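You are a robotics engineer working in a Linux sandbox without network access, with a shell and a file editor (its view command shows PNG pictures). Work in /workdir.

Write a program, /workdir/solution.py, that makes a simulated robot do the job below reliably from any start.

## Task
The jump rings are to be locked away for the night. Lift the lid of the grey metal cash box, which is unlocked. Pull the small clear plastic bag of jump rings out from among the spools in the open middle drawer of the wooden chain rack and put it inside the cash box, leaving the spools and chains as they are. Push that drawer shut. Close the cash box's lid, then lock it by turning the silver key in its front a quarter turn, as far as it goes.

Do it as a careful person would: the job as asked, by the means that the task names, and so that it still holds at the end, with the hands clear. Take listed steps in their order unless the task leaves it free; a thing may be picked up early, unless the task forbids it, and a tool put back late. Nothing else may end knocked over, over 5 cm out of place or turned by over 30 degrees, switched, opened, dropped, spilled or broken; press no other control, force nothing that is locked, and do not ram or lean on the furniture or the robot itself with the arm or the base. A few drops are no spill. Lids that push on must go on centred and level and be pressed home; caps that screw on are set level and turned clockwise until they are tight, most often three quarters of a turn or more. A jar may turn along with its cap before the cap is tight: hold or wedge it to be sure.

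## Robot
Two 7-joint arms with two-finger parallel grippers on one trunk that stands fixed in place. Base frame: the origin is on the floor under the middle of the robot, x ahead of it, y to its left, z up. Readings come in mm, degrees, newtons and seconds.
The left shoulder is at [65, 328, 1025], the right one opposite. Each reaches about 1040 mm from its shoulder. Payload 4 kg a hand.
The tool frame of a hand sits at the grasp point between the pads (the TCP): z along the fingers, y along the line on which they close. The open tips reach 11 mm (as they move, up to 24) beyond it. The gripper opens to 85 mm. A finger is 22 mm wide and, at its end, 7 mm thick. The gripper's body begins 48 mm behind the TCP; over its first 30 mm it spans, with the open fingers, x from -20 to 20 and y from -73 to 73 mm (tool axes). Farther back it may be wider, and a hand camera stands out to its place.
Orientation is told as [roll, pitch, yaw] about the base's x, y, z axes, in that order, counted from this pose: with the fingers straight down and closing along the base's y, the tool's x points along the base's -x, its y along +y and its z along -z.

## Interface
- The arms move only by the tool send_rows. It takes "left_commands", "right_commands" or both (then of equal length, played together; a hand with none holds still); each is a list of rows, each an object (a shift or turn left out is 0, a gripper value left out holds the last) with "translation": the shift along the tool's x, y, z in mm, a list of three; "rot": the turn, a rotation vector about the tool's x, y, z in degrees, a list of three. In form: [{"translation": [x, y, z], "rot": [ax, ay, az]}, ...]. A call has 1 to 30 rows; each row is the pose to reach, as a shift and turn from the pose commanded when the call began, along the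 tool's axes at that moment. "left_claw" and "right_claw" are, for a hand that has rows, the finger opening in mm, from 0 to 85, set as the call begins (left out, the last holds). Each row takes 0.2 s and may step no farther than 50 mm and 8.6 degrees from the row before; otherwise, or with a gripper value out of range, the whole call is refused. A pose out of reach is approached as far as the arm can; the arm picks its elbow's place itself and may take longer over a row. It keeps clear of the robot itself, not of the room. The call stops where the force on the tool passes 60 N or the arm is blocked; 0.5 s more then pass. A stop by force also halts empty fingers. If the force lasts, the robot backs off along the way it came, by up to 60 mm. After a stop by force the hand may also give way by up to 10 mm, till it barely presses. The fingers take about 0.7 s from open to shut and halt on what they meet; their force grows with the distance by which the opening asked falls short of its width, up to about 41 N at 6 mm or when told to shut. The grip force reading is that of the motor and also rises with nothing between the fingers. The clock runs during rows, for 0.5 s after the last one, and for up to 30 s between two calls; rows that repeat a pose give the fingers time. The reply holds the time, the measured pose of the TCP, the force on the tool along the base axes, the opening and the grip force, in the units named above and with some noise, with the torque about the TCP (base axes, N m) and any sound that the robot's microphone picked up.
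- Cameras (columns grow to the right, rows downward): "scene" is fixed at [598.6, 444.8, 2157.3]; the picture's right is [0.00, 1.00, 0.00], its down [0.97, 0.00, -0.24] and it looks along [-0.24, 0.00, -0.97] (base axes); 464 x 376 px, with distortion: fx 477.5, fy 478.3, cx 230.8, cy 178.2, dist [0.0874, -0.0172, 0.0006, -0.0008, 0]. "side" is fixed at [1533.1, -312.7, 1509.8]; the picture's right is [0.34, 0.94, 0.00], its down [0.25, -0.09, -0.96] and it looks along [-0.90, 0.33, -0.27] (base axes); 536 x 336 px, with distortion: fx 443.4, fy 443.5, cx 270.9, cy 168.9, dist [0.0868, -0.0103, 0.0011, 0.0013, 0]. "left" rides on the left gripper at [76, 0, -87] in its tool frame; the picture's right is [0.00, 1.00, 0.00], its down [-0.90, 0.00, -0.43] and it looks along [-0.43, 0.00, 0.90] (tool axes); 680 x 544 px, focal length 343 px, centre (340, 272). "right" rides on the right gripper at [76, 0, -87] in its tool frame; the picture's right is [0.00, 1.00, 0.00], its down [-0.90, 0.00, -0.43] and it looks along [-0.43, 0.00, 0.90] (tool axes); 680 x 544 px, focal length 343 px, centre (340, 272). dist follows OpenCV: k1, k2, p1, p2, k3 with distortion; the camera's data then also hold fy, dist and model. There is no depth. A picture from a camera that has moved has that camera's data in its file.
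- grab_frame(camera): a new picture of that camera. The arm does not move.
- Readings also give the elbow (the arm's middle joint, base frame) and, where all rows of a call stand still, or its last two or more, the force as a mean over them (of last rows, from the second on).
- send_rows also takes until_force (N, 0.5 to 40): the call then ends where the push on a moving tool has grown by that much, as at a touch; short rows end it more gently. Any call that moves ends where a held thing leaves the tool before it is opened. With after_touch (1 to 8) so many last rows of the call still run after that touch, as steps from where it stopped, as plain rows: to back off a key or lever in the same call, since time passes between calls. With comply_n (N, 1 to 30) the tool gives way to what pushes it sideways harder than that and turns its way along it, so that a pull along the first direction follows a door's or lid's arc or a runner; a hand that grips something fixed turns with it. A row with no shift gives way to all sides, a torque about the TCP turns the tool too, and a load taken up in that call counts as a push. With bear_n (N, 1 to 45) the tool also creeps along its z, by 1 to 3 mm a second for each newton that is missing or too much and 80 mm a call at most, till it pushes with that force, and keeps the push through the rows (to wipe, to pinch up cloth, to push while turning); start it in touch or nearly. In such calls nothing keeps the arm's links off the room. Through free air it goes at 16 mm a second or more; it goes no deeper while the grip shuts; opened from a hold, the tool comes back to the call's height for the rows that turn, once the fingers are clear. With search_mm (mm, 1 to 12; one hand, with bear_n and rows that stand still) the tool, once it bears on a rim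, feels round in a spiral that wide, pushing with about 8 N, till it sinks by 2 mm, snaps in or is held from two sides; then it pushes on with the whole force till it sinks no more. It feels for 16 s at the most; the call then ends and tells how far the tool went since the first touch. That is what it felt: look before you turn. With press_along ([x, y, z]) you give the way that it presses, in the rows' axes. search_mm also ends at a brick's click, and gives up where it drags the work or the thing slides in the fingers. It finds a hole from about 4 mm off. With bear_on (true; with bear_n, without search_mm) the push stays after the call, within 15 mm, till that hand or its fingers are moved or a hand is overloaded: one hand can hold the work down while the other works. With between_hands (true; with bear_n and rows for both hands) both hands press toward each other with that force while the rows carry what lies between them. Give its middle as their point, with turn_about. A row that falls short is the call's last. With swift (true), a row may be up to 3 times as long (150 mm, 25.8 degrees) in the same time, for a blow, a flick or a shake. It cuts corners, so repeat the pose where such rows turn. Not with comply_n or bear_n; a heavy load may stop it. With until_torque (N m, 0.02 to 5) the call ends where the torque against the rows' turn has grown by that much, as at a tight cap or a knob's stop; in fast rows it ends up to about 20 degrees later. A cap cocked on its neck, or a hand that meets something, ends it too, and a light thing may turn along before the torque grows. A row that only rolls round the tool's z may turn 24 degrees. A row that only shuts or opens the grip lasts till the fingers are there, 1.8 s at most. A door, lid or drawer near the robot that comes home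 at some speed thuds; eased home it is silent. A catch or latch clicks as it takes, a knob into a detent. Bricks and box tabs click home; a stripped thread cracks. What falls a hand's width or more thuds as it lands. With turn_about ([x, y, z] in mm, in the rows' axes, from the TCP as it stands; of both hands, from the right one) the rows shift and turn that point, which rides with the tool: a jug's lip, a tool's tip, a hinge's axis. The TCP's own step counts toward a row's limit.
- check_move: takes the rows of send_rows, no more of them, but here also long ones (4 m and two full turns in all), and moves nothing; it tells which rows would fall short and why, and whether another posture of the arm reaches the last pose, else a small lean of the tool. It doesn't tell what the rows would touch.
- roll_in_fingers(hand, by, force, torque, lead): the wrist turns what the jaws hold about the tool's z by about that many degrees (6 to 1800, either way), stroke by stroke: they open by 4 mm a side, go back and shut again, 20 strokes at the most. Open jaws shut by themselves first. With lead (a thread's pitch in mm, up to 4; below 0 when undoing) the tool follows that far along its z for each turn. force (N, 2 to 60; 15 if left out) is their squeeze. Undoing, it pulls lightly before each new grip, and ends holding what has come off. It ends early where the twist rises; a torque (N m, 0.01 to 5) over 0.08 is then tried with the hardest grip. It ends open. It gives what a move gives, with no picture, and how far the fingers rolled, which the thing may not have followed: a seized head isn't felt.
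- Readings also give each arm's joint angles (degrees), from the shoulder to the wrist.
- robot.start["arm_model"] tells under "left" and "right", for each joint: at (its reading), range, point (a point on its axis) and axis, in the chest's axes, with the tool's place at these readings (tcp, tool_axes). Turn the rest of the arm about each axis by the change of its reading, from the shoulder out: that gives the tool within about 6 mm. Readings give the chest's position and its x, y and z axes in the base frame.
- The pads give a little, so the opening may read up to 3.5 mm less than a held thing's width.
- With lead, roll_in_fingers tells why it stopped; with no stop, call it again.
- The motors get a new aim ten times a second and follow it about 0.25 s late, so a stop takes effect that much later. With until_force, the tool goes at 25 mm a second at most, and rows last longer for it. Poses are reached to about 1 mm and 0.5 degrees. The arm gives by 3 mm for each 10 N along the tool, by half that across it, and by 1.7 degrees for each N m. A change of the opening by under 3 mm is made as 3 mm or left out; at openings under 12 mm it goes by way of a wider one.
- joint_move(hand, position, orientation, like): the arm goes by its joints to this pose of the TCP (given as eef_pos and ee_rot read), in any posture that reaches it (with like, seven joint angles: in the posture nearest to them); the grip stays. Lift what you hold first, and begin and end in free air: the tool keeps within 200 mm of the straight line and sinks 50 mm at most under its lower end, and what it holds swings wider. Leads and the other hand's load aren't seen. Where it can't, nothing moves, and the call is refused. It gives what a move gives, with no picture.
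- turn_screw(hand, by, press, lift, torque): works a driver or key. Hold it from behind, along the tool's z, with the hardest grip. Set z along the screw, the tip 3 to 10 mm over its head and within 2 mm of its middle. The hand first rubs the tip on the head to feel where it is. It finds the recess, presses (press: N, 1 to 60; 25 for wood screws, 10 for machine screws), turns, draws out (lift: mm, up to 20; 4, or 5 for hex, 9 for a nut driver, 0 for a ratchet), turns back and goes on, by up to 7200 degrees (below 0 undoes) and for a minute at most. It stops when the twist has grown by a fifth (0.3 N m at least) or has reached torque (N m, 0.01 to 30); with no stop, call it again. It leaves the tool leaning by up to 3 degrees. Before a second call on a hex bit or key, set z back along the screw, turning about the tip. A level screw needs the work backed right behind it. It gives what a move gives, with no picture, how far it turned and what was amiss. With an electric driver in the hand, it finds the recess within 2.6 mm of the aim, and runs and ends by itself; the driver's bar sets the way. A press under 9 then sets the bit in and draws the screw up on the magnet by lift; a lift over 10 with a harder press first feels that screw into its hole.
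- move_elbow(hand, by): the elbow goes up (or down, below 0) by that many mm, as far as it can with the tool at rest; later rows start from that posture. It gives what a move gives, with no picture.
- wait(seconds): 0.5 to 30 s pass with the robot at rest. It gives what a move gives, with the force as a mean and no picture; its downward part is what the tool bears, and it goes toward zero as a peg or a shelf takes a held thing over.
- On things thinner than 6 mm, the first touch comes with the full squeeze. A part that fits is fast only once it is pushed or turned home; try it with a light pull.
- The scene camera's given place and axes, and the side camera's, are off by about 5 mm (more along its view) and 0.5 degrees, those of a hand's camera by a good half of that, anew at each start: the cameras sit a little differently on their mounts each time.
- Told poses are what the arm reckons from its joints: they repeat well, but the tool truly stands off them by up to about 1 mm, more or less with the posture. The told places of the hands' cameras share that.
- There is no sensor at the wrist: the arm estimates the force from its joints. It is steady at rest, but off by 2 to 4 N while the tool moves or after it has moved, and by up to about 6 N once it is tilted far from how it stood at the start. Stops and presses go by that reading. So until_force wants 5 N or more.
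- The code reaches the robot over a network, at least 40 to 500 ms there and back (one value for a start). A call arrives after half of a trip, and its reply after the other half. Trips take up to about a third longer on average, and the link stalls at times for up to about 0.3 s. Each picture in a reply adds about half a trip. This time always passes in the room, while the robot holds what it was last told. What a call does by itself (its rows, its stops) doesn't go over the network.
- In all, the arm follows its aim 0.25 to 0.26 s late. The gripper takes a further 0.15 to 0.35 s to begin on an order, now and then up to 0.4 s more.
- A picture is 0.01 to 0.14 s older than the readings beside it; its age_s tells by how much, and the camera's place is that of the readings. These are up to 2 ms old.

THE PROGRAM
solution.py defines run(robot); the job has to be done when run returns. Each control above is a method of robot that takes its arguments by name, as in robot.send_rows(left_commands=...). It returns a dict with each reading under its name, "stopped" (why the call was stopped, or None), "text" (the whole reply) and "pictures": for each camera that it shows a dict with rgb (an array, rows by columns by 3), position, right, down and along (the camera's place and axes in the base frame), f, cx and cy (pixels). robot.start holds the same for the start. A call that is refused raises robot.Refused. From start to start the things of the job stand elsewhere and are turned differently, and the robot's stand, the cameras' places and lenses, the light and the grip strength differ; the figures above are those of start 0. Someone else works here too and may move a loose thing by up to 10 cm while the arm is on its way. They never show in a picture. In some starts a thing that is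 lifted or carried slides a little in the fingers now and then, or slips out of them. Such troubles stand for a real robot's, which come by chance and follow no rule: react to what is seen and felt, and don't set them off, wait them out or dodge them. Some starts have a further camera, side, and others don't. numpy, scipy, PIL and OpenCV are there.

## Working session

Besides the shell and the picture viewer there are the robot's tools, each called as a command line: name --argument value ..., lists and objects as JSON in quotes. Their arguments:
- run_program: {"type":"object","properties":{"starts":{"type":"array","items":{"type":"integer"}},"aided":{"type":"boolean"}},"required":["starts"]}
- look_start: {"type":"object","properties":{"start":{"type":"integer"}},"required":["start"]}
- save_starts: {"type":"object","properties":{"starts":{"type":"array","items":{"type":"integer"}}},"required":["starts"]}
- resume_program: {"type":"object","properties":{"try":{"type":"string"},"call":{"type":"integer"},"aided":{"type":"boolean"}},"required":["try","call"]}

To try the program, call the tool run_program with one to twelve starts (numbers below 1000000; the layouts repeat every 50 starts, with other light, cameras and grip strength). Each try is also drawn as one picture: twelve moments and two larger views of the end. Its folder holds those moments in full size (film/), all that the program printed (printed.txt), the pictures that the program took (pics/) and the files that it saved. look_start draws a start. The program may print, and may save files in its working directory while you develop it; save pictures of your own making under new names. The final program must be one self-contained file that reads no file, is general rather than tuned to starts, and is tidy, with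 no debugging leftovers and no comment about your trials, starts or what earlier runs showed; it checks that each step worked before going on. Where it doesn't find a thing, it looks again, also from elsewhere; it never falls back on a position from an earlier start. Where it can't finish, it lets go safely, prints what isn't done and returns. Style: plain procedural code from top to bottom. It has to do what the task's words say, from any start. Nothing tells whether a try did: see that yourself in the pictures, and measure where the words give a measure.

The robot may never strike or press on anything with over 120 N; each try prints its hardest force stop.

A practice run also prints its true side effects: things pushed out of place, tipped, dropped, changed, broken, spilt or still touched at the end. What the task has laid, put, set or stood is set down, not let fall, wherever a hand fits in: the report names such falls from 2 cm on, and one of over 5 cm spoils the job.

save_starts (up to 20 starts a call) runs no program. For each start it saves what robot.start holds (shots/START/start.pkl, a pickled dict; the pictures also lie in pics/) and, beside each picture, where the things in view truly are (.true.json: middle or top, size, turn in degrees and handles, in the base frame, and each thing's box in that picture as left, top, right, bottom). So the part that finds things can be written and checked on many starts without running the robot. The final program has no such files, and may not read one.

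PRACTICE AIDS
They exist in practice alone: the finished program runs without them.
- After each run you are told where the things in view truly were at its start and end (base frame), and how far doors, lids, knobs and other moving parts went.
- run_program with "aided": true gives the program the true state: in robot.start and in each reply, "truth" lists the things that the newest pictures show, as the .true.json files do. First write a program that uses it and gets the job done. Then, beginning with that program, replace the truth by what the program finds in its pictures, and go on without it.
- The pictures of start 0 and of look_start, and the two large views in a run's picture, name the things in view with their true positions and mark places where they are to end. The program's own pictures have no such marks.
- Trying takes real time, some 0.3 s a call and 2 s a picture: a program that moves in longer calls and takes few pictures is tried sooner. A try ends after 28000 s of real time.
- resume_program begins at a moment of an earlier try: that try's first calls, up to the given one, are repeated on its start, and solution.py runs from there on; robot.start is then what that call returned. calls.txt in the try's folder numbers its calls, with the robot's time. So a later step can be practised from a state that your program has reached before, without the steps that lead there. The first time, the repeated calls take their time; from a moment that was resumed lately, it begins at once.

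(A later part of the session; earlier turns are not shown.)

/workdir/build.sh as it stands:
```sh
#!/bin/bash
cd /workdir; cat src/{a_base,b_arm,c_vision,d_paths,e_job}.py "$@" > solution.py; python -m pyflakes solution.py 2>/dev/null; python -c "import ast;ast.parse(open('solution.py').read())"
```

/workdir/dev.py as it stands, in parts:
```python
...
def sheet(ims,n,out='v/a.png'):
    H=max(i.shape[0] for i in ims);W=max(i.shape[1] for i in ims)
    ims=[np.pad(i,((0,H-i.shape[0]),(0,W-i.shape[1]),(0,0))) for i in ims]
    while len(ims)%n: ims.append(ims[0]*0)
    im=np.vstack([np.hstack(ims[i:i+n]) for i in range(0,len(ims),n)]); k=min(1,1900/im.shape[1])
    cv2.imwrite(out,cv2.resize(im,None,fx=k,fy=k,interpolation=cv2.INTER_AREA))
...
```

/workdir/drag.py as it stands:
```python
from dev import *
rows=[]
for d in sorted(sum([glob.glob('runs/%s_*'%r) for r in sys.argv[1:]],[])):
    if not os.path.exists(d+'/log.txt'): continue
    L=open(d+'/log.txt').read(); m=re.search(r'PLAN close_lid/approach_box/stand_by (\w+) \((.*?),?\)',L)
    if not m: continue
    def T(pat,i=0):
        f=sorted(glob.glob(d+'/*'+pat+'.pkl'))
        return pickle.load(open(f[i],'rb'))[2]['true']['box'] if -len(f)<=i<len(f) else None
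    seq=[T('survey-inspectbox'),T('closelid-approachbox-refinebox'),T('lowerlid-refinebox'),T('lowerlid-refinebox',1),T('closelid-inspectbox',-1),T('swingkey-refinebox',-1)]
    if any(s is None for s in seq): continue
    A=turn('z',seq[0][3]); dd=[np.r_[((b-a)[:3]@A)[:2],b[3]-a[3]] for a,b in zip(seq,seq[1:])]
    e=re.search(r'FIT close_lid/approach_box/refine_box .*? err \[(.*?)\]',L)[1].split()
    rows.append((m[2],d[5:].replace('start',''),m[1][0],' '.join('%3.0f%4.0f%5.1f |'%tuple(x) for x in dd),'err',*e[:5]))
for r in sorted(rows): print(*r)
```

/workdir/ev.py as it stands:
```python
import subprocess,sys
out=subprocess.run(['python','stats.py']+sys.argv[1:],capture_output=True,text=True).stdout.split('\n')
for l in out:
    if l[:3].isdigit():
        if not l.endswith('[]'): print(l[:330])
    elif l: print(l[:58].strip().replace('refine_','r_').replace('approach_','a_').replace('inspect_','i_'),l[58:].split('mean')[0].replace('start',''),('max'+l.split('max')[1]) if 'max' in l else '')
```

```bash
cd /workdir; grep -l "left the tool" runs/*/log.txt runs/*/printed.txt runs/*/calls.txt 2>/dev/null | head -40; for f in runs/015_start207 runs/022_start234; do echo $f; grep -n -B7 -A3 "left the tool" $f/log.txt | cut -c1-260 | head -50; done
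```

```text
runs/009_start112/log.txt
runs/011_start162/log.txt
runs/012_start154/log.txt
runs/012_start164/log.txt
runs/015_start207/log.txt
runs/022_start232/log.txt
runs/022_start234/log.txt
runs/023_start232/log.txt
runs/006_start1/printed.txt
runs/008_start39/printed.txt
runs/015_start207
61- 43 s l t116 [ 501.6  446.2 1153.6] F [-0.2 -0.6  1.5] w 1.3 q [ -8   0  -1  94  14  59 -30] 
62- 44 s l t119 [ 501.1  444.7 1210.3] F [-0.6  0.6 -2.2] w 0.7 q [ -7   0  -1  84  14  69 -28] 
63- 45 s l t120 [ 480.7  432.5 1278.5] F [-0.5  0.1 -0.9] w 0.7 q [ -6  -1  -2  72  14  82 -26] 
64-PLAN stow_bag/lay_bag left (0, 30, -42, 5, 0) [ -6.  -1.  -2.  72.  14.  82. -26.]
65- 46 s l t128 [ 529.7   24.8 1141.4] F [-1.1  1.9 -1.5] w 0.7 q [  8   8 -21  96 -14  36 -60] 
66-   LOOK 17_left_stowbag-laybag-refinebox ([539.0, -3.0, 1110.0], 21.0, 48, [1082.0, 1138.0])
67-   FIT stow_bag/lay_bag/refine_box box [461.   -7.2 942.4   8.2 105.   62.1] q 0.67 err [  1.7   4.6   2.4   0.1  -0.  -27.9]
68: 48 s l t130 [ 546.    11.  1082.7] F [-0.7  1.1 -1.4] w 0.0 q [ 10  14 -21 100 -12  26 -60] ['heard: thud', 'stopped in row 4 (left hand): the held thing left the tool; the commanded pose is now the measured one']
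69-PLAN stow_bag/inspect_box/stand_by left (-25, 45) [ 63. -11.  -0. 105.  37.  57. -59.]
70- 49 j l t133 [ 375.4   56.  1195.6] F [ 0.6  1.7 -1.7] w 0.0 q [ 62 -11  -1 105  37  57 -59] 
71-   LOOK 18_left_stowbag-inspectbox ([565.0, -87.0, 943.0], 14.0, 90, [943.0, 944.0])
runs/022_start234
52-   FIT stow_bag/take_bag/approach_bag/refine_bag bag [ 610.2  250.4 1142.1   31.8] q 0.94 err [ 0.4  0.3 -0.9  0.8]
53- 36 s l t125 [ 576.8  230.9 1243.9] F [-1.6 -0.4  1.1] w 22.0 q [ 24  17  -1  57  25  88 -53] 
54- 37 s l t129 [ 595.4  241.4 1182.1] F [-1.4 -0.8  1.2] w 22.0 q [ 23  17   0  69  25  77 -57] 
55-   LOOK 16_left_stowbag-takebag-refinebag ([610.0, 250.0, 1111.0], 31.0, 3, [1080.0, 1143.0])
56-   FIT stow_bag/take_bag/refine_bag bag [ 611.4  250.9 1142.1   31.7] q 0.92 err [ 1.7  0.1 -0.9  0.7]
57- 39 s l t132 [ 600.9  244.3 1153.5] F [-1.1 -0.8  0.8] w 22.0 q [ 22  18   0  73  25  72 -58] 
58- 40 s l t133 [ 600.9  244.1 1153.5] F [-1.  -0.8  0.7] w 0.9 q [ 22  18   0  73  25  72 -58] 
59: 41 s l t137 [ 600.3  244.1 1178.7] F [-0.7 -0.9  0.2] w 0.0 q [ 22  18   0  68  24  76 -56] ['stopped in row 5 (left hand): the held thing left the tool; the commanded pose is now the measured one']
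60- 42 s l t139 [ 600.2  244.1 1178.7] F [-0.7 -1.4 -0.4] w 22.0 q [ 22  18   0  68  24  76 -56] 
61- 43 s l t140 [ 578.7  231.4 1243.9] F [-3.5 -1.3  1.1] w 22.0 q [ 24  17   0  57  25  88 -54] 
62-PLAN stow_bag/take_bag/approach_bag/stand_by left (0, 32) [ 27.   7.  -0.  69.  14.  75. -27.]
```

```bash
cd /workdir; for f in runs/009_start112 runs/011_start162 runs/012_start154 runs/012_start164 runs/022_start232; do echo $f; grep -n -B5 -A1 "left the tool" $f/log.txt | cut -c1-200 | grep -v "FIT\|LOOK"| head -9; done; grep -n -B3 -A1 "left the tool" runs/006_start1/printed.txt runs/008_start39/printed.txt | cut -c1-220 | head -30
```

```text
runs/009_start112
37- 32 s l t96 [ 963.7   93.6 1157.1] F [-4.3  1.8 -2.6] w 1.6 q [14 64  1  4 -2 54  8]  dq 1 
38- 33 s l t99 [ 962.8   94.4 1204.8] F [-0.9 -3.3 -5.3] w 1.6 q [15 54  2 26  0 33  7]  dq 1 
39- 34 s l t102 [ 896.8  117.3 1286.7] F [ 0.8  2.  -4.1] w 0.8 q [15 40  1 40  0 33  7]  dq 0 
41-PLAN <lambda> left (0, 0, -42, 42, 0) [15. 40.  1. 40.  0. 33.  7.]
42: 36 s l t108 [ 666.4 -205.5 1163.8] F [-1.3  1.6 -3.3] w 0.0 q [ 24  42 -18  49 -22  45  -2]  dq 6 ['heard: thud', 'stopped in row 20 (left hand): the held thing left the tool; the commanded pose i
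runs/011_start162
98- 66 s r t200 [ 727.  -398.2 1168.8] F [-2.3 -0.7  2.4] w 34.4 q [ -4  26 -26  87 -96 -57  -8] 
99- 67 s r t201 [ 727.6 -397.4 1167.2] F [-4.5  0.9  3.7] w 15.2 q [ -4  26 -26  87 -96 -57  -8] 
100- 68 s r t205 [ 635.9 -323.4 1164.9] F [-1.7  2.7 10.7] w 16.4 q [ 12  24 -24 111 -76 -79 -42] 
101-PLAN close_lid/inspect_box/stand_by right (0, 45) [ 45.  15.  -1.  78.  45.  84. -87.]
102-REFUSED joint_move it found no way there; nothing moved
103: 69 j r t208 [ 698.6 -179.6 1176.2] F [-1.6  0.3 -5.2] w 10.8 q [ 18  22 -20 100 -78 -53 -25] ['stopped (right hand): the held thing left the tool; the commanded pose is now the measured one']
104- 70 j r t216 [ 229.  -328.  1464.2] F [ -2.1   0.2 -10. ] w 14.9 q [  0 -35   0  65   0  95  -1] 
runs/012_start154
103- 71 s l t180 [ 665.9 -144.5 1153.1] F [ 2.8 -0.1 -0.8] w 44.3 q [66 46 16 58 64 58 -3] 
106- 73 s l t187 [ 578.7 -156.3 1065.9] F [-0.7 -2.2 -1.8] w 44.7 q [64 43  5 60 48 64  5] 
107- 74 s l t192 [ 572.8 -158.  1029.6] F [-1.4 -2.1 10.8] w 47.2 q [66 44  7 65 50 61 -1] 
108: 75 s l t193 [ 546.4 -160.3 1059.3] F [ 0.6  1.5 -2.2] w 44.3 q [66 42  5 62 47 66  2] ['stopped in row 4 (left hand): the held thing left the tool; the commanded pose is now the measured one']
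109- 76 s l t194 [ 533.2 -163.1 1119.5] F [ 3.6 -2.1 -0.9] w 44.1 q [68 40  5 56 46 73  7] ['heard: thud']
runs/012_start164
62-PLAN stow_bag/lay_bag right (0, -30, 55, 5, 0) [ 52.  31.  -3.  34.  16.  77. -21.]
63- 44 s r t135 [ 629.  -324.8 1117.4] F [ 0.5 -1.2 -0.4] w 0.8 q [-11  21  20  93 -67  70  18] 
66- 46 s r t139 [ 664.9 -282.1 1001.9] F [ 1.4 -0.3 -0.4] w 0.8 q [ -8  32  14 100 -79  58  33] 
67: 47 s r t141 [ 664.7 -282.3  994.1] F [ 1.1  0.9 -0.9] w 0.0 q [ -9  32  14 100 -80  58  34] ['stopped in row 6 (right hand): the held thing left the tool; the commanded pose is now the measured on
68- 48 s r t142 [ 664.6 -282.2  994. ] F [ 1.1  0.9 -0.8] w 12.0 q [ -9  32  14 100 -80  58  34] 
runs/022_start232
106- 73 s r t299 [ 565.8 -221.  1063.8] F [-1.7  0.3  2.6] w 44.4 q [  14    9  -17  116 -112  -36   -3] 
109- 75 s r t305 [ 561.7 -217.2 1038.9] F [2.8 0.1 0.2] w 47.3 q [ 18  11 -16 122 -93 -36 -25] ["stopped in row 15 (right hand): the force on the tool changed by as much as was asked; the commanded po
110: 76 s r t306 [ 562.5 -219.3 1059.4] F [-0.1  1.1 -1.8] w 44.0 q [  15    9  -17  117 -109  -36   -6] ['stopped in row 3 (right hand): the held thing left the tool; the commanded pose is now the me
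111- 77 s r t309 [ 558.5 -217.7 1041.9] F [ 1.2 -0.2  0.9] w 46.4 q [ 17  10 -16 121 -99 -36 -18] ["stopped in row 7 (right hand): the force on the tool changed by as much as was asked; the commanded 
112: 78 s r t310 [ 559.6 -217.8 1059. ] F [ 0.7  0.5 -1.6] w 44.4 q [  15    9  -17  116 -111  -37   -5] ['stopped in row 4 (right hand): the held thing left the tool; the commanded pose is now the me
113- 79 s r t313 [ 555.4 -216.6 1038.7] F [ 0.9 -0.9  0.5] w 46.1 q [ 18  10 -16 123 -95 -36 -24] ["stopped in row 10 (right hand): the force on the tool changed by as much as was asked; the commanded
runs/006_start1/printed.txt-23-   TRUE small bag of jump rings {'centre': [561.0, 399.0, 1111.0], 'size': [42.0, 1.0, 63.0], 'yaw': 30.0, 'tilt': 2, 'foot_top_z': [1080.0, 1143.0]}
runs/006_start1/printed.txt-24- left t 60.4 [529.7, 382.1, 1263.3] [-0.1, 29.9, -149.2] F [1.0, 1.0, -0.4] T [0.03, 0.31, -0.1] w 0.8 14.7 q [2.0, 5.1, -2.7, 68.7, 17.3, 81.6, -34.4] None
runs/006_start1/printed.txt-25-   TRUE small bag of jump rings {'centre': [541.0, 388.0, 1221.0], 'size': [42.0, 1.0, 63.0], 'yaw': 31.0, 'tilt': 1, 'foot_top_z': [1189.0, 1252.0]}
runs/006_start1/printed.txt:26: left t 63.5 [524.9, 57.2, 1223.3] [-0.2, 38.3, 172.0] F [-1.2, -1.1, 0.0] T [0.28, -0.05, 0.1] w 0.0 18.1 q [22.7, 8.9, -23.4, 77.2, 28.3, 64.9, -42.2] stopped in row 10 (left hand): the h
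runs/006_start1/printed.txt:27:    ['heard: thud', 'stopped in row 10 (left hand): the held thing left the tool; the commanded pose is now the measured one']
runs/006_start1/printed.txt-28- left t 66.8 [572.5, -42.3, 1033.2] [0.3, 39.8, 167.6] F [-0.2, 0.2, -1.5] T [-0.02, -0.11, 0.04] w 0.0 17.6 q [34.3, 25.7, -16.8, 90.8, 48.4, 39.5, -66.5] None
--
runs/006_start1/printed.txt-57-   BOX [502. -81. 940.] 4.4 lid 28.6 key 90.0
runs/006_start1/printed.txt-58- right t 119.3 [518.2, -145.0, 1021.8] [-50.5, -0.2, 97.6] F [-7.2, 0.8, 6.1] T [0.11, -0.12, -0.15] w 54.0 5.2 q [98.3, 49.0, 109.6, 130.5, -93.7, 45.1, -23.5] None
runs/006_start1/printed.txt-59-   BOX [505. -82. 940.] 5.4 lid 3.1 key 90.0
runs/006_start1/printed.txt:60: right t 121.8 [487.8, -148.4, 1041.8] [-49.5, 0.2, 97.5] F [-4.0, 0.6, -2.3] T [0.05, -0.19, -0.09] w 49.3 1.1 q [113.5, 34.1, 110.6, 130.9, -78.0, 26.3, -33.9] stopped in row 5 (right han
runs/006_start1/printed.txt:61:    ['stopped in row 5 (right hand): the held thing left the tool; the commanded pose is now the measured one']
runs/006_start1/printed.txt-62-   BOX [491. -83. 940.] 2.4 lid 5.2 key 90.0
--
runs/008_start39/printed.txt-33- 28 s l t92 [ 889.4   28.3 1156.4] F [-0.6 -0.8 -1.8] w 22.4 q [22 56  0 17  7 58 -9]  dq 1 
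runs/008_start39/printed.txt-34-   LOOK 11_left_rackat key 90.0 box [ 516.  -305.   -53.2  105. ] rack [834.  27. -45. 125.] bag [891.0, 28.0, 1111.0] -14.0 3 [1080.0, 1143.0]
runs/008_start39/printed.txt-35- 30 s l t95 [ 889.4   28.2 1156.5] F [-0.8 -0.5 -1.3] w 0.9 q [22 56  0 17  7 58 -9]  dq 0 
runs/008_start39/printed.txt:36: 31 s l t96 [ 888.8   28.9 1178.4] F [-0.2  0.2 -1.9] w 0.0 q [ 22  51   1  25   8  50 -10]  dq 8 ['stopped in row 4 (left hand): the held thing left the tool; the commanded pose is now th
runs/008_start39/printed.txt-37- 32 s l t99 [ 821.6   45.1 1281.5] F [ 2.1 -2.8 -0.6] w 0.0 q [ 24  36   2  41  10  45 -12]  dq 0 
```

```bash
cd /workdir; ./build.sh src/x_log.py; awk 'length>120' src/[a-e]_*.py
```

```text
        body += cuboid((4, -121.5, 0), (166.5, 121.5, 53.5), 'Z') + cuboid((166.5, -121.5, 3.5), (169, 121.5, 53.5), 'x')
    """The edges of a pair of side boards, whose profile (x, z) runs clockwise, between two distances from the middle."""
        return [lid_pose(a, s, edge, d, gap) for a, s, d in zip(*(np.linspace(*e, n) for e in (angles, slants, depths)))]
```

run_program --starts '[232,228,208,235,237,238,240,242]' --aided true

```text
start 232: the program ran to its end; ended at 273 s after 100 calls; force stops 0; side effects: none; picture: runs/024_start232/film.png
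truly, at the start (base frame, mm): cash box lid middle [654.0, -176.0, 1016.0], turned to -0.0 degrees (shut 0.0, open 105.0); small bag of jump rings middle [610.0, 450.0, 1111.0], turned 31.0 degrees; middle chain drawer middle [571.0, 409.0, 1106.0], slid to 125.0 (shut 0.0, open 125.0); cash box key middle [567.0, -152.0, 969.0], turned to 90.0 degrees (shut 0.0, open 90.0); blue enamel chain middle [529.0, 325.0, 1124.0]; green enamel chain middle [530.0, 404.0, 1126.0]; right looped gold chain middle [532.0, 344.0, 1064.0]; gold figaro chain middle [530.0, 423.0, 1125.0]; garnet bead chain middle [529.0, 246.0, 1124.0]; gold cable chain middle [530.0, 483.0, 1126.0]; red enamel chain spool middle [596.0, 352.0, 1109.0], turned -90.0 degrees; garnet bead chain spool middle [595.0, 279.0, 1102.0], turned -90.0 degrees; green enamel chain spool middle [596.0, 421.0, 1102.0], turned -90.0 degrees; gold rolo chain spool middle [595.0, 457.0, 1102.0], turned -90.0 degrees; tagged empty spool middle [628.0, 332.0, 1102.0], turned -90.0 degrees; empty spool middle [628.0, 366.0, 1102.0], turned -90.0 degrees
truly, at the end (base frame, mm): cash box lid middle [651.0, -175.0, 1016.0], turned to -0.0 degrees (shut 0.0, open 105.0); small bag of jump rings middle [667.0, -212.0, 943.0], turned -9.0 degrees; middle chain drawer middle [696.0, 409.0, 1106.0], slid to 0.0 (shut 0.0, open 125.0); cash box key middle [564.0, -151.0, 974.0], turned to -0.0 degrees (shut 0.0, open 90.0)
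truly, parts that move: cash box lid turns from 0 (shut) to 105 (open) degrees: -0 at the start, -0 to 105 on the way, -0 at the end; middle chain drawer slides from 0 (shut) to 125 (open) mm: 125 at the start, -0 to 125 on the way, 0 at the end; cash box key turns from 0 (shut) to 90 (open) degrees: 90 at the start, -0 to 90 on the way, -0 at the end; welder power key slides from 0 (shut) to 2 (open) mm: -0 at the start, -0 to -0 on the way, -0 at the end; weld energy dial turns from 0 (shut) to 90 (open) degrees: 0 at the start, 0 to 0 on the way, 0 at the end; top chain drawer slides from 0 (shut) to 125 (open) mm: 0 at the start, 0 to 0 on the way, 0 at the end

start 228: the program ran to its end; ended at 237 s after 98 calls; force stops 0; side effects: none; picture: runs/024_start228/film.png
truly, at the start (base frame, mm): cash box lid middle [570.0, -56.0, 1016.0], turned to -0.0 degrees (shut 0.0, open 105.0); small bag of jump rings middle [510.0, 450.0, 1111.0], turned 31.0 degrees; middle chain drawer middle [471.0, 409.0, 1106.0], slid to 125.0 (shut 0.0, open 125.0); cash box key middle [481.0, -44.0, 969.0], turned to 90.0 degrees (shut 0.0, open 90.0); blue enamel chain middle [429.0, 325.0, 1124.0]; red enamel chain middle [430.0, 345.0, 1125.0]; green bead chain middle [429.0, 305.0, 1123.0]; rainbow enamel chain middle [430.0, 365.0, 1127.0]; pink bead chain middle [429.0, 286.0, 1124.0]; gold paperclip chain middle [430.0, 385.0, 1127.0]; turquoise bead chain middle [430.0, 267.0, 1125.0]; green enamel chain middle [430.0, 404.0, 1126.0]; right looped gold chain middle [432.0, 344.0, 1064.0]; gold rolo chain middle [429.0, 443.0, 1124.0]; red enamel chain spool middle [496.0, 352.0, 1109.0], turned -90.0 degrees; garnet bead chain spool middle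 [495.0, 279.0, 1102.0], turned -90.0 degrees
truly, at the end (base frame, mm): cash box lid middle [567.0, -55.0, 1016.0], turned to -0.0 degrees (shut 0.0, open 105.0); small bag of jump rings middle [591.0, -89.0, 943.0], turned -4.0 degrees; middle chain drawer middle [596.0, 409.0, 1106.0], slid to 0.0 (shut 0.0, open 125.0); cash box key middle [477.0, -45.0, 974.0], turned to -0.0 degrees (shut 0.0, open 90.0); chunky paperclip chain middle [590.0, 347.0, 1248.0]; long oval chain middle [589.0, 369.0, 1245.0]; gold twist chain middle [589.0, 427.0, 1246.0]; double paperclip chain middle [589.0, 447.0, 1246.0]; double gold cable chain middle [587.0, 466.0, 1232.0]
truly, parts that move: cash box lid turns from 0 (shut) to 105 (open) degrees: -0 at the start, -0 to 105 on the way, -0 at the end; middle chain drawer slides from 0 (shut) to 125 (open) mm: 125 at the start, -0 to 125 on the way, 0 at the end; cash box key turns from 0 (shut) to 90 (open) degrees: 90 at the start, -0 to 90 on the way, -0 at the end; welder power key slides from 0 (shut) to 2 (open) mm: -0 at the start, -0 to -0 on the way, -0 at the end; top chain drawer slides from 0 (shut) to 125 (open) mm: 0 at the start, 0 to 0 on the way, 0 at the end

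start 208: the program ran to its end; ended at 279 s after 101 calls; force stops 0; side effects: none; picture: runs/024_start208/film.png
truly, at the start (base frame, mm): cash box lid middle [823.0, -163.0, 1016.0], turned to -0.0 degrees (shut 0.0, open 105.0); small bag of jump rings middle [760.0, 300.0, 1111.0], turned 31.0 degrees; middle chain drawer middle [721.0, 259.0, 1106.0], slid to 125.0 (shut 0.0, open 125.0); cash box key middle [733.0, -160.0, 969.0], turned to 90.0 degrees (shut 0.0, open 90.0); gold rolo chain spool middle [745.0, 307.0, 1102.0], turned -90.0 degrees; gold cable chain spool middle [746.0, 341.0, 1102.0], turned -90.0 degrees; green enamel chain spool middle [746.0, 271.0, 1102.0], turned -90.0 degrees; gold bar chain spool middle [744.0, 410.0, 1102.0], turned -90.0 degrees; gold ring chain spool middle [750.0, 373.0, 1102.0], turned -90.0 degrees; red enamel chain spool middle [746.0, 202.0, 1109.0], turned -90.0 degrees; gold wheat chain spool middle [778.0, 325.0, 1102.0], turned -90.0 degrees; short empty spool middle [777.0, 357.0, 1093.0], turned -90.0 degrees; fine gold chain spool middle [775.0, 391.0, 1104.0], turned -90.0 degrees; gold figaro chain spool middle [776.0, 290.0, 1102.0], turned -90.0 degrees; gold curb chain spool middle [774.0, 421.0, 1104.0], turned -90.0 degrees; gold paperclip chain spool middle [779.0, 254.0, 1102.0], turned -90.0 degrees
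truly, at the end (base frame, mm): cash box lid middle [821.0, -164.0, 1016.0], turned to -0.0 degrees (shut 0.0, open 105.0); small bag of jump rings middle [847.0, -208.0, 943.0], turned 1.0 degrees; cash box top [829.0, -162.0, 943.0], turned -90.0 degrees; middle chain drawer middle [846.0, 259.0, 1106.0], slid to 0.0 (shut 0.0, open 125.0); cash box key middle [731.0, -162.0, 974.0], turned to -0.0 degrees (shut 0.0, open 90.0)
truly, parts that move: cash box lid turns from 0 (shut) to 105 (open) degrees: -0 at the start, -0 to 105 on the way, -0 at the end; middle chain drawer slides from 0 (shut) to 125 (open) mm: 125 at the start, -0 to 125 on the way, 0 at the end; cash box key turns from 0 (shut) to 90 (open) degrees: 90 at the start, -0 to 90 on the way, -0 at the end; top chain drawer slides from 0 (shut) to 125 (open) mm: 0 at the start, 0 to 0 on the way, 0 at the end

start 235: the program ran to its end; ended at 269 s after 100 calls; force stops 0; side effects: none; picture: runs/024_start235/film.png
truly, at the start (base frame, mm): cash box lid middle [629.0, -197.0, 1016.0], turned to -0.0 degrees (shut 0.0, open 105.0); small bag of jump rings middle [560.0, 300.0, 1111.0], turned 31.0 degrees; middle chain drawer middle [521.0, 259.0, 1106.0], slid to 125.0 (shut 0.0, open 125.0); cash box key middle [541.0, -217.0, 969.0], turned to 90.0 degrees (shut 0.0, open 90.0); gold cable chain middle [480.0, 333.0, 1126.0]; gold ring chain middle [480.0, 354.0, 1125.0]; gold wheat chain middle [480.0, 315.0, 1127.0]; gold bar chain middle [479.0, 373.0, 1124.0]; gold rolo chain middle [479.0, 293.0, 1124.0]; fine gold chain middle [479.0, 394.0, 1124.0]; gold figaro chain middle [480.0, 273.0, 1125.0]; left looped gold chain middle [482.0, 318.0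, 1062.0]; double gold curb chain middle [480.0, 414.0, 1128.0]; green enamel chain middle [480.0, 254.0, 1126.0]; rainbow enamel chain middle [480.0, 215.0, 1127.0]; gold cable chain spool middle [546.0, 341.0, 1102.0], turned -90.0 degrees
truly, at the end (base frame, mm): cash box lid middle [620.0, -201.0, 1016.0], turned to -0.0 degrees (shut 0.0, open 105.0); small bag of jump rings middle [665.0, -265.0, 943.0], turned 17.0 degrees; cash box top [628.0, -198.0, 943.0], turned -76.0 degrees; middle chain drawer middle [646.0, 259.0, 1106.0], slid to 0.0 (shut 0.0, open 125.0); cash box key middle [533.0, -220.0, 974.0], turned to -0.0 degrees (shut 0.0, open 90.0)
truly, parts that move: cash box lid turns from 0 (shut) to 105 (open) degrees: -0 at the start, -0 to 105 on the way, -0 at the end; middle chain drawer slides from 0 (shut) to 125 (open) mm: 125 at the start, -0 to 125 on the way, 0 at the end; cash box key turns from 0 (shut) to 90 (open) degrees: 90 at the start, -0 to 90 on the way, -0 at the end; top chain drawer slides from 0 (shut) to 125 (open) mm: 0 at the start, 0 to 0 on the way, 0 at the end

start 237: the program ran to its end; ended at 283 s after 100 calls; force stops 0; side effects: none; picture: runs/024_start237/film.png
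truly, at the start (base frame, mm): cash box lid middle [658.0, -146.0, 1016.0], turned to -0.0 degrees (shut 0.0, open 105.0); small bag of jump rings middle [610.0, 400.0, 1111.0], turned 31.0 degrees; middle chain drawer middle [571.0, 359.0, 1106.0], slid to 125.0 (shut 0.0, open 125.0); cash box key middle [570.0, -165.0, 969.0], turned to 90.0 degrees (shut 0.0, open 90.0); gold rolo chain middle [529.0, 393.0, 1124.0]; blue enamel chain middle [529.0, 275.0, 1124.0]; green bead chain middle [529.0, 255.0, 1123.0]; gold wheat chain middle [530.0, 415.0, 1127.0]; right looped gold chain middle [532.0, 294.0, 1064.0]; left looped gold chain middle [532.0, 418.0, 1062.0]; fine gold chain middle [529.0, 494.0, 1124.0]; green enamel chain spool middle [596.0, 371.0, 1102.0], turned -90.0 degrees; red enamel chain spool middle [596.0, 302.0, 1109.0], turned -90.0 degrees; gold rolo chain spool middle [595.0, 407.0, 1102.0], turned -90.0 degrees; garnet bead chain spool middle [595.0, 229.0, 1102.0], turned -90.0 degrees; gold cable chain spool middle [596.0, 441.0, 1102.0], turned -90.0 degrees
truly, at the end (base frame, mm): cash box lid middle [648.0, -144.0, 1016.0], turned to -0.0 degrees (shut 0.0, open 105.0); small bag of jump rings middle [682.0, -207.0, 943.0], turned 4.0 degrees; cash box top [655.0, -141.0, 943.0], turned -77.0 degrees; middle chain drawer middle [696.0, 359.0, 1106.0], slid to 0.0 (shut 0.0, open 125.0); cash box key middle [560.0, -162.0, 974.0], turned to 0.0 degrees (shut 0.0, open 90.0)
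truly, parts that move: cash box lid turns from 0 (shut) to 105 (open) degrees: -0 at the start, -0 to 105 on the way, -0 at the end; middle chain drawer slides from 0 (shut) to 125 (open) mm: 125 at the start, -0 to 125 on the way, 0 at the end; cash box key turns from 0 (shut) to 90 (open) degrees: 90 at the start, -0 to 90 on the way, 0 at the end; welder power key slides from 0 (shut) to 2 (open) mm: -0 at the start, -0 to -0 on the way, -0 at the end; top chain drawer slides from 0 (shut) to 125 (open) mm: 0 at the start, 0 to 0 on the way, 0 at the end

start 238: the program ran to its end; ended at 283 s after 99 calls; force stops 0; side effects: none; picture: runs/024_start238/film.png
truly, at the start (base frame, mm): cash box lid middle [771.0, -152.0, 1016.0], turned to -0.0 degrees (shut 0.0, open 105.0); small bag of jump rings middle [710.0, 350.0, 1111.0], turned 31.0 degrees; middle chain drawer middle [671.0, 309.0, 1106.0], slid to 125.0 (shut 0.0, open 125.0); cash box key middle [681.0, -157.0, 969.0], turned to 90.0 degrees (shut 0.0, open 90.0); gold rolo chain spool middle [695.0, 357.0, 1102.0], turned -90.0 degrees; green enamel chain spool middle [696.0, 321.0, 1102.0], turned -90.0 degrees; gold cable chain spool middle [696.0, 391.0, 1102.0], turned -90.0 degrees; red enamel chain spool middle [696.0, 252.0, 1109.0], turned -90.0 degrees; gold ring chain spool middle [700.0, 423.0, 1102.0], turned -90.0 degrees; gold bar chain spool middle [694.0, 460.0, 1102.0], turned -90.0 degrees; gold figaro chain spool middle [726.0, 340.0, 1102.0], turned -90.0 degrees; gold wheat chain spool middle [728.0, 375.0, 1102.0], turned -90.0 degrees; gold paperclip chain spool middle [729.0, 304.0, 1102.0], turned -90.0 degrees; garnet bead chain spool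 middle [695.0, 179.0, 1102.0], turned -90.0 degrees; empty spool middle [728.0, 266.0, 1102.0], turned -90.0 degrees; short empty spool middle [727.0, 407.0, 1093.0], turned -90.0 degrees
truly, at the end (base frame, mm): cash box lid middle [765.0, -147.0, 1016.0], turned to -0.0 degrees (shut 0.0, open 105.0); small bag of jump rings middle [792.0, -223.0, 943.0], turned -4.0 degrees; cash box top [773.0, -145.0, 943.0], turned -87.0 degrees; middle chain drawer middle [796.0, 309.0, 1106.0], slid to 0.0 (shut 0.0, open 125.0); cash box key middle [675.0, -150.0, 974.0], turned to -0.0 degrees (shut 0.0, open 90.0)
truly, parts that move: cash box lid turns from 0 (shut) to 105 (open) degrees: -0 at the start, -0 to 105 on the way, -0 at the end; middle chain drawer slides from 0 (shut) to 125 (open) mm: 125 at the start, -0 to 125 on the way, 0 at the end; cash box key turns from 0 (shut) to 90 (open) degrees: 90 at the start, -0 to 90 on the way, -0 at the end; top chain drawer slides from 0 (shut) to 125 (open) mm: 0 at the start, 0 to 0 on the way, 0 at the end

start 240: the program ran to its end; ended at 165 s after 63 calls; force stops 0; side effects: zip bag on the floor; picture: runs/024_start240/film.png
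truly, at the start (base frame, mm): cash box lid middle [662.0, -114.0, 1016.0], turned to -0.0 degrees (shut 0.0, open 105.0); small bag of jump rings middle [610.0, 400.0, 1111.0], turned 31.0 degrees; middle chain drawer middle [571.0, 359.0, 1106.0], slid to 125.0 (shut 0.0, open 125.0); cash box key middle [572.0, -124.0, 969.0], turned to 90.0 degrees (shut 0.0, open 90.0); gold paperclip chain middle [530.0, 335.0, 1127.0]; green enamel chain middle [530.0, 354.0, 1126.0]; gold figaro chain middle [530.0, 373.0, 1125.0]; red enamel chain middle [530.0, 295.0, 1125.0]; gold rolo chain middle [529.0, 393.0, 1124.0]; blue enamel chain middle [529.0, 275.0, 1124.0]; green bead chain middle [529.0, 255.0, 1123.0]; gold wheat chain middle [530.0, 415.0, 1127.0]; right looped gold chain middle [532.0, 294.0, 1064.0]; pink bead chain middle [529.0, 236.0, 1124.0]; left looped gold chain middle [532.0, 418.0, 1062.0]; green enamel chain spool middle [596.0, 371.0, 1102.0], turned -90.0 degrees
truly, at the end (base frame, mm): cash box lid middle [792.0, -93.0, 1075.0], turned to 105.0 degrees (shut 0.0, open 105.0); small bag of jump rings middle [262.0, 93.0, 0.0], turned 43.0 degrees; cash box top [669.0, -112.0, 943.0], turned -81.0 degrees; middle chain drawer middle [571.0, 359.0, 1106.0], slid to 125.0 (shut 0.0, open 125.0); cash box key middle [572.0, -124.0, 969.0], turned to 90.0 degrees (shut 0.0, open 90.0)
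truly, parts that move: cash box lid turns from 0 (shut) to 105 (open) degrees: -0 at the start, -0 to 105 on the way, 105 at the end; middle chain drawer slides from 0 (shut) to 125 (open) mm: 125 at the start, 125 to 125 on the way, 125 at the end; cash box key turns from 0 (shut) to 90 (open) degrees: 90 at the start, 90 to 90 on the way, 90 at the end; top chain drawer slides from 0 (shut) to 125 (open) mm: 0 at the start, 0 to 0 on the way, 0 at the end
Not done: put the bag in it, shut the drawer, close the lid, lock the box (it is out of reach).

start 242: the program ran to its end; ended at 257 s after 98 calls; force stops 0; side effects: none; picture: runs/024_start242/film.png
truly, at the start (base frame, mm): cash box lid middle [722.0, -330.0, 1016.0], turned to -0.0 degrees (shut 0.0, open 105.0); small bag of jump rings middle [660.0, 300.0, 1111.0], turned 31.0 degrees; middle chain drawer middle [621.0, 259.0, 1106.0], slid to 125.0 (shut 0.0, open 125.0); cash box key middle [632.0, -327.0, 969.0], turned to 90.0 degrees (shut 0.0, open 90.0); gold ring chain middle [580.0, 354.0, 1125.0]; gold figaro chain middle [580.0, 273.0, 1125.0]; left looped gold chain middle [582.0, 318.0, 1062.0]; green bead chain middle [579.0, 155.0, 1123.0]; gold cable chain spool middle [646.0, 341.0, 1102.0], turned -90.0 degrees; gold rolo chain spool middle [645.0, 307.0, 1102.0], turned -90.0 degrees; gold ring chain spool middle [650.0, 373.0, 1102.0], turned -90.0 degrees; green enamel chain spool middle [646.0, 271.0, 1102.0], turned -90.0 degrees; gold bar chain spool middle [644.0, 410.0, 1102.0], turned -90.0 degrees; red enamel chain spool middle [646.0, 202.0, 1109.0], turned -90.0 degrees; gold wheat chain spool middle [678.0, 325.0, 1102.0], turned -90.0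 degrees; short empty spool middle [677.0, 357.0, 1093.0], turned -90.0 degrees
truly, at the end (base frame, mm): cash box lid middle [719.0, -329.0, 1016.0], turned to -0.0 degrees (shut 0.0, open 105.0); small bag of jump rings middle [737.0, -367.0, 943.0], turned 0.0 degrees; cash box top [726.0, -328.0, 943.0], turned -90.0 degrees; middle chain drawer middle [746.0, 259.0, 1106.0], slid to 0.0 (shut 0.0, open 125.0); cash box key middle [629.0, -327.0, 974.0], turned to -0.0 degrees (shut 0.0, open 90.0)
truly, parts that move: cash box lid turns from 0 (shut) to 105 (open) degrees: -0 at the start, -0 to 105 on the way, -0 at the end; middle chain drawer slides from 0 (shut) to 125 (open) mm: 125 at the start, -0 to 125 on the way, 0 at the end; cash box key turns from 0 (shut) to 90 (open) degrees: 90 at the start, -0 to 90 on the way, -0 at the end; welder power key slides from 0 (shut) to 2 (open) mm: -0 at the start, -0 to -0 on the way, -0 at the end; weld energy dial turns from 0 (shut) to 90 (open) degrees: 0 at the start, 0 to 0 on the way, 0 at the end; top chain drawer slides from 0 (shut) to 125 (open) mm: 0 at the start, 0 to 0 on the way, 0 at the end
```

```bash
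cd /workdir; sed -n '/PLAN stow_bag\/take_bag\/approach_bag/,$p' runs/024_start240/log.txt | cut -c1-250 | head -60; python ev.py 024; python drag.py 024
```

```text
PLAN stow_bag/take_bag/approach_bag/stand_by left (0, 32) [ 3.  2.  1. 76.  1. 71. -2.]
 25 j l t99 [ 583.3  125.5 1281.1] F [ 0.9  1.2 -1.8] w 50.4 q [ 35  14   1  60  24  76 -38] 
 26 j l t102 [ 543.5  318.  1252.5] F [ 0.3  0.5 -1.5] w 50.4 q [10  2  9 76  1 71 -2] 
 27 s l t104 [ 544.   316.9 1251.5] F [ 1.3  1.7 -0.9] w 85.2 q [10  2  9 76  0 70 -1] 
   LOOK 12_left_stowbag-takebag-approachbag ([610.0, 400.0, 1111.0], 31.0, 3, [1080.0, 1143.0])
 29 s l t105 [ 543.5  362.4 1252.6] F [-0.5  0.3 -0.8] w 85.2 q [ 6  2 12 76 -4 71  7] 
   LOOK 13_left_stowbag-takebag-approachbag ([610.0, 400.0, 1111.0], 31.0, 3, [1080.0, 1143.0])
 31 s l t107 [ 544.2  407.8 1252.4] F [ 0.4  1.2 -1.1] w 85.2 q [ 1  3 16 75 -9 72 15] 
   LOOK 14_left_stowbag-takebag-approachbag ([610.0, 400.0, 1111.0], 31.0, 3, [1080.0, 1143.0])
   FIT stow_bag/take_bag/approach_bag bag [ 607.   401.7 1142.6   31.4] q 0.67 err [-1.7  3.  -0.4  0.4]
PLAN stow_bag/take_bag/approach_bag/stand_by left (30, -10, 15, 0) [  3.  11.  -1.  66.  17.  79. -35.]
 33 j l t111 [ 553.4  393.8 1251.5] F [-0.2  1.8 -1.9] w 85.2 q [ 7  6 14 70  3 75 -9] 
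 34 j l t113 [ 575.   381.9 1243.9] F [ 0.7  1.5 -0.6] w 85.2 q [  4  11   1  66  17  79 -35] 
   LOOK 15_left_stowbag-takebag-approachbag-refinebag ([610.0, 400.0, 1111.0], 31.0, 3, [1080.0, 1143.0])
   FIT stow_bag/take_bag/approach_bag/refine_bag bag [ 606.5  402.1 1142.6   31.2] q 0.85 err [-1.9  3.6 -0.4  0.2]
 36 s l t115 [ 574.9  381.9 1243.9] F [ 0.9  1.4 -0.9] w 22.1 q [  4  11   1  66  17  79 -35] 
 37 s l t119 [ 591.3  393.4 1182.7] F [ 0.4  0.3 -1.1] w 22.1 q [  3  12   1  76  17  68 -36] 
   LOOK 16_left_stowbag-takebag-refinebag ([610.0, 400.0, 1111.0], 31.0, 3, [1080.0, 1143.0])
   FIT stow_bag/take_bag/refine_bag bag [ 608.1  403.  1142.6   31.4] q 0.93 err [-0.   3.6 -0.4  0.4]
 39 s l t122 [ 598.   396.5 1154.4] F [ 1.5  1.4 -1.7] w 22.1 q [  3  12   1  80  17  63 -37] 
 40 s l t123 [ 598.3  396.  1154.5] F [ 0.9 -1.9  0.1] w 1.2 q [  3  13   1  80  18  63 -38] 
 41 s l t126 [ 596.3  397.1 1209.3] F [ 0.1  0.8 -1.4] w 0.7 q [  3  13   2  69  16  73 -34] 
 42 s l t128 [ 576.6  382.6 1278.8] F [ 0.3  1.1 -1.1] w 0.7 q [  5  12   1  57  16  86 -32] 
PLAN stow_bag/lay_bag left (0, 30, -55, 5, -35) [  5.  12.   1.  57.  16.  86. -32.]
 43 s l t132 [ 587.3   52.1 1253.6] F [ 0.8  1.8 -1.2] w 0.0 q [ 26  17  -7  58  10  72 -69] ['heard: thud, thud', 'stopped in row 15 (left hand): the held thing left the tool; the commanded pose is now the measured one']
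PLAN stow_bag/inspect_box/stand_by left (0, 45) [ 67.  33.  -0.  51.  44.  85. -76.]
 44 j l t135 [ 487.5 -136.4 1191.1] F [ 0.8  0.7 -2.5] w 0.0 q [ 67  33   0  51  44  84 -76] ['heard: thud']
   LOOK 17_left_stowbag-inspectbox ([262.0, 93.0, 0.0], 43.0, 90, [0.0, 1.0])
   FIT stow_bag/inspect_box box [ 579.5 -122.7  939.8    9.    -1.8   40.4] q 0.33 err [  -0.9    3.5   -0.2   -0.1 -106.8  -49.6]
   FIT stow_bag/inspect_box box [ 579.2 -121.3  937.     9.   106.6   23.1] q 0.58 err [ -1.    4.9  -3.   -0.1   1.6 -66.9]
   FIT pale 0
PLAN stow_bag/take_bag/approach_bag/stand_by left (0, 32) [ 3.  2.  1. 76.  1. 71. -2.]
 46 j l t141 [ 581.7  125.  1279. ] F [-0.3  0.8 -1.3] w 0.0 q [ 35  14   1  60  24  77 -39] 
 47 j l t144 [ 543.4  317.6 1252.4] F [-0.4  1.2 -1.1] w 0.0 q [10  2  9 76  1 71 -2] 
 48 s l t145 [ 543.9  317.5 1252.3] F [-0.4  2.  -1.8] w 85.2 q [10  2  9 76  0 70 -2] 
   LOOK 18_left_stowbag-takebag-approachbag ([262.0, 93.0, 0.0], 43.0, 90, [0.0, 1.0])
 50 s l t147 [ 544.2  361.  1251.5] F [ 0.   1.1 -1. ] w 85.2 q [ 6  2 12 75 -4 72  7] 
   LOOK 19_left_stowbag-takebag-approachbag ([262.0, 93.0, 0.0], 43.0, 90, [0.0, 1.0])
 52 s l t149 [ 543.6  407.9 1252.7] F [-0.4  2.  -1.2] w 85.2 q [ 1  3 16 75 -9 72 16] 
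   LOOK 20_left_stowbag-takebag-approachbag ([262.0, 93.0, 0.0], 43.0, 90, [0.0, 1.0])
   FIT stow_bag/take_bag/approach_bag bag [ 596.7  486.8 1142.6   41. ] q 0.32 err [ 513.3   59.7 1141.6   -2. ]
PLAN stow_bag/take_bag/approach_bag/stand_by left (0, 32) [-14.   3.   0.  74.  -8.  72.  14.]
 54 j l t152 [ 544.2  406.8 1252.7] F [-0.2  1.8 -1.4] w 85.2 q [-11   3   3  74  -8  72  14] 
 55 s l t153 [ 543.7  407.4 1251.4] F [ 0.2  1.5 -2. ] w 85.2 q [-11   3   3  74  -8  72  15] 
   LOOK 21_left_stowbag-takebag-approachbag ([262.0, 93.0, 0.0], 43.0, 90, [0.0, 1.0])
 57 s l t155 [ 544.1  452.6 1252.5] F [-0.4  1.5 -0.1] w 85.2 q [-16   5   6  72 -12  74  22] 
   LOOK 22_left_stowbag-takebag-approachbag ([262.0, 93.0, 0.0], 43.0, 90, [0.0, 1.0])
 59 s l t157 [ 544.4  497.4 1251.8] F [ 0.9  1.2 -1.3] w 85.2 q [-21   7   9  69 -17  75  30] 
   LOOK 23_left_stowbag-takebag-approachbag ([262.0, 93.0, 0.0], 43.0, 90, [0.0, 1.0])
   FIT stow_bag/take_bag/approach_bag bag [ 590.4  325.7 1142.6  -81.9] q 0.38 err [ 398.9  -53.7 1141.6 -124.9]
 61 s l t159 [ 544.4  497.  1251.8] F [ 0.2  2.  -0.9] w 85.2 q [-21   7   9  69 -17  75  30] 
 62 s l t162 [ 512.9  497.5 1372.6] F [ 1.1  2.8 -0.5] w 85.2 q [-24  12  11  38 -20 101  25] 
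 63 j l t165 [ 229.5  327.6 1464.7] F [ 0.8  1.3 -1.3] w 85.2 q [ 36 -33 -10  64  32 103 -26] 
END cpu 50 {'box': array([ 581. , -126. ,  940. ,    9.2,  105. ,   90. ]), 'rack': array([571., 359., 940.,  -0., 125.]), 'bag': array([262.,  93.,   1.,  43.]), 'g': ([262.0, 93.0, 0.0], 43.0, 90, [0.0, 1.0])}
024_start208 ["close_lid@77:['heard: thud']"]
024_start240 ["stow_bag@43:['heard: thud, thud', ' 15 (left ): the held thing left the tool; ", "stow_bag@44:['heard: thud']"]
survey/locate rack  n  8 q 0.30..0.37 (024_228)  max [7.2 5.4 0.  1.  0. ]
survey/locate box  n  8 q 0.25..0.40 (024_238)  max [ 8.6 17.   0.   0.8  0. ]
survey/i_rack rack  n  8 q 0.44..0.53 (024_232)  max [4.4 3.3 2.  0.5 2.2]
survey/i_box margin  n  8 q 0.25..0.46 (024_242) 
survey/i_box box  n  8 q 0.45..0.62 (024_242)  max [3.1 4.  3.  0.4 0.2]
open_lid/a_box/r_box box  n  8 q 0.43..0.50 (024_237)  max [2.  2.8 2.3 0.3 0.2]
open_lid/raise_lid/r_box box  n  8 q 0.56..0.66 (024_237)  max [2.3 2.6 2.2 0.3 0.2]
open_lid/i_box margin  n  8 q 0.15..0.25 (024_208) 
open_lid/i_box box  n  8 q 0.50..0.57 (024_235)  max [2.6 4.7 2.8 0.4 1.9]
stow_bag/take_bag/a_bag bag  n 10 q 0.32..0.75 (024_240)  max [ 513.3   59.7 1141.6  124.9]
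stow_bag/take_bag/a_bag/r_bag bag  n  8 q 0.85..0.97 (024_240)  max [3.6 3.6 2.  1.4]
stow_bag/take_bag/r_bag bag  n  8 q 0.92..0.97 (024_235)  max [3.6 3.6 2.  1.2]
stow_bag/lay_bag/r_box box  n  7 q 0.61..0.71 (024_242)  max [4.5 9.  3.  0.7 1.9]
stow_bag/i_box margin  n  8 q 0.18..0.33 (024_238) 
stow_bag/i_box box  n  8 q 0.47..0.58 (024_242)  max [4.  4.9 3.  0.5 1.8]
pale  n  8 q 0.00..2292.00 (024_240) 
shut_drawer/i_drawer rack  n  7 q 0.41..0.46 (024_238)  max [4.4 3.1 2.  0.5 1.2]
close_lid/i_box margin  n 14 q 0.18..0.44 (024_238) 
close_lid/i_box box  n 14 q 0.48..0.62 (024_242)  max [3.9 2.7 3.  0.7 1.7]
close_lid/a_box/r_box box  n  7 q 0.46..0.58 (024_238)  max [3.5 3.9 3.  0.5 1.7]
close_lid/lower_lid/r_box box  n  7 q 0.55..0.61 (024_228)  max [3.1 3.7 3.  0.5 0.7]
close_lid/lower_lid/r_box box low  n  7 q 0.40..0.50 (024_228)  max [3.  2.7 2.9 0.2 0.9]
lock_box/swing_key/a_box/r_box box  n 14 q 0.56..0.72 (024_238)  max [2.3 2.4 1.5 0.7 0.4]
lock_box/swing_key/r_box box  n 14 q 0.56..0.68 (024_238)  max [1.9 1.7 1.5 0.5 0.4]
155 024_228 l   1  -1  0.2 |  -1   1 -0.3 |  -2   1 -0.9 |   0   0  0.0 |  -1   1  0.2 | err 1.2 -3.9 3. 0.4 -0.5
155 024_235 r   1  -0  0.0 |  -2   1 -0.2 |  -8   3 -3.0 |   0   0  0.1 |   0  -2  0.6 | err -0.4 -0.1 -1.6 0.1 1.7
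155 024_237 r   0   0  0.0 |  -1   0 -0.3 |  -8   2 -2.6 |   0   0  0.0 |   0   7 -0.7 | err 3.5 1.4 -0.4 -0.2 1.4
155 024_238 r   1  -1  0.2 |  -1   1 -0.4 |  -5   2 -1.5 |   0   0 -0.0 |  -0   7 -0.6 | err 3.1 -2.9 1.9 0.5 0.9
155 024_242 r   1  -0  0.0 |  -2   1 -0.6 |  -3   2 -1.1 |   0   0  0.0 |   0   0  0.6 | err 2. -3.6 2.1 0.3 0.1
163 024_208 r   1  -1  0.5 |  -1   1 -0.5 |  -2   0 -0.6 |   0   0  0.0 |   0   0  0.2 | err 3.4 -1.9 2.9 -0.3 -0.5
170 024_232 r   0  -1  0.4 |  -1   1 -0.6 |  -3   1 -1.2 |   1   0  0.0 |  -0   1 -0.4 | err 2.1 1.4 2.2 -0.4 1.6
```

```bash
cd /workdir; ls runs/024_start240 | head -70 | tr '\n' ' '; python - <<'EOF'
from dev import *
d='runs/024_start240/'
ims=[cv2.imread(glob.glob(d+p)[0]) for p in ('03_scene*.png','0[45]_left_survey.png','13_left*.png','17_left*.png')]
ims[0]=cv2.resize(ims[0],None,fx=1.44,fy=1.44,interpolation=cv2.INTER_CUBIC)
sheet(ims,2)
EOF
```

```text
01_left_unfold.pkl 01_left_unfold.png 02_right_unfold.pkl 02_right_unfold.png 03_scene_survey.pkl 03_scene_survey.png 04_side_survey.pkl 04_side_survey.png 05_left_survey.pkl 05_left_survey.png 06_right_survey.pkl 06_right_survey.png 07_left_survey-inspectrack.pkl 07_left_survey-inspectrack.png 08_left_survey-inspectbox.pkl 08_left_survey-inspectbox.png 09_left_openlid-approachbox-refinebox.pkl 09_left_openlid-approachbox-refinebox.png 10_left_openlid-raiselid-refinebox.pkl 10_left_openlid-raiselid-refinebox.png 11_left_openlid-inspectbox.pkl 11_left_openlid-inspectbox.png 12_left_stowbag-takebag-approachbag.pkl 12_left_stowbag-takebag-approachbag.png 13_left_stowbag-takebag-approachbag.pkl 13_left_stowbag-takebag-approachbag.png 14_left_stowbag-takebag-approachbag.pkl 14_left_stowbag-takebag-approachbag.png 15_left_stowbag-takebag-approachbag-refinebag.pkl 15_left_stowbag-takebag-approachbag-refinebag.png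 16_left_stowbag-takebag-refinebag.pkl 16_left_stowbag-takebag-refinebag.png 17_left_stowbag-inspectbox.pkl 17_left_stowbag-inspectbox.png 18_left_stowbag-takebag-approachbag.pkl 18_left_stowbag-takebag-approachbag.png 19_left_stowbag-takebag-approachbag.pkl 19_left_stowbag-takebag-approachbag.png 20_left_stowbag-takebag-approachbag.pkl 20_left_stowbag-takebag-approachbag.png 21_left_stowbag-takebag-approachbag.pkl 21_left_stowbag-takebag-approachbag.png 22_left_stowbag-takebag-approachbag.pkl 22_left_stowbag-takebag-approachbag.png 23_left_stowbag-takebag-approachbag.pkl 23_left_stowbag-takebag-approachbag.png calls.txt film film.png log.txt pics printed.txt solution.py 
```

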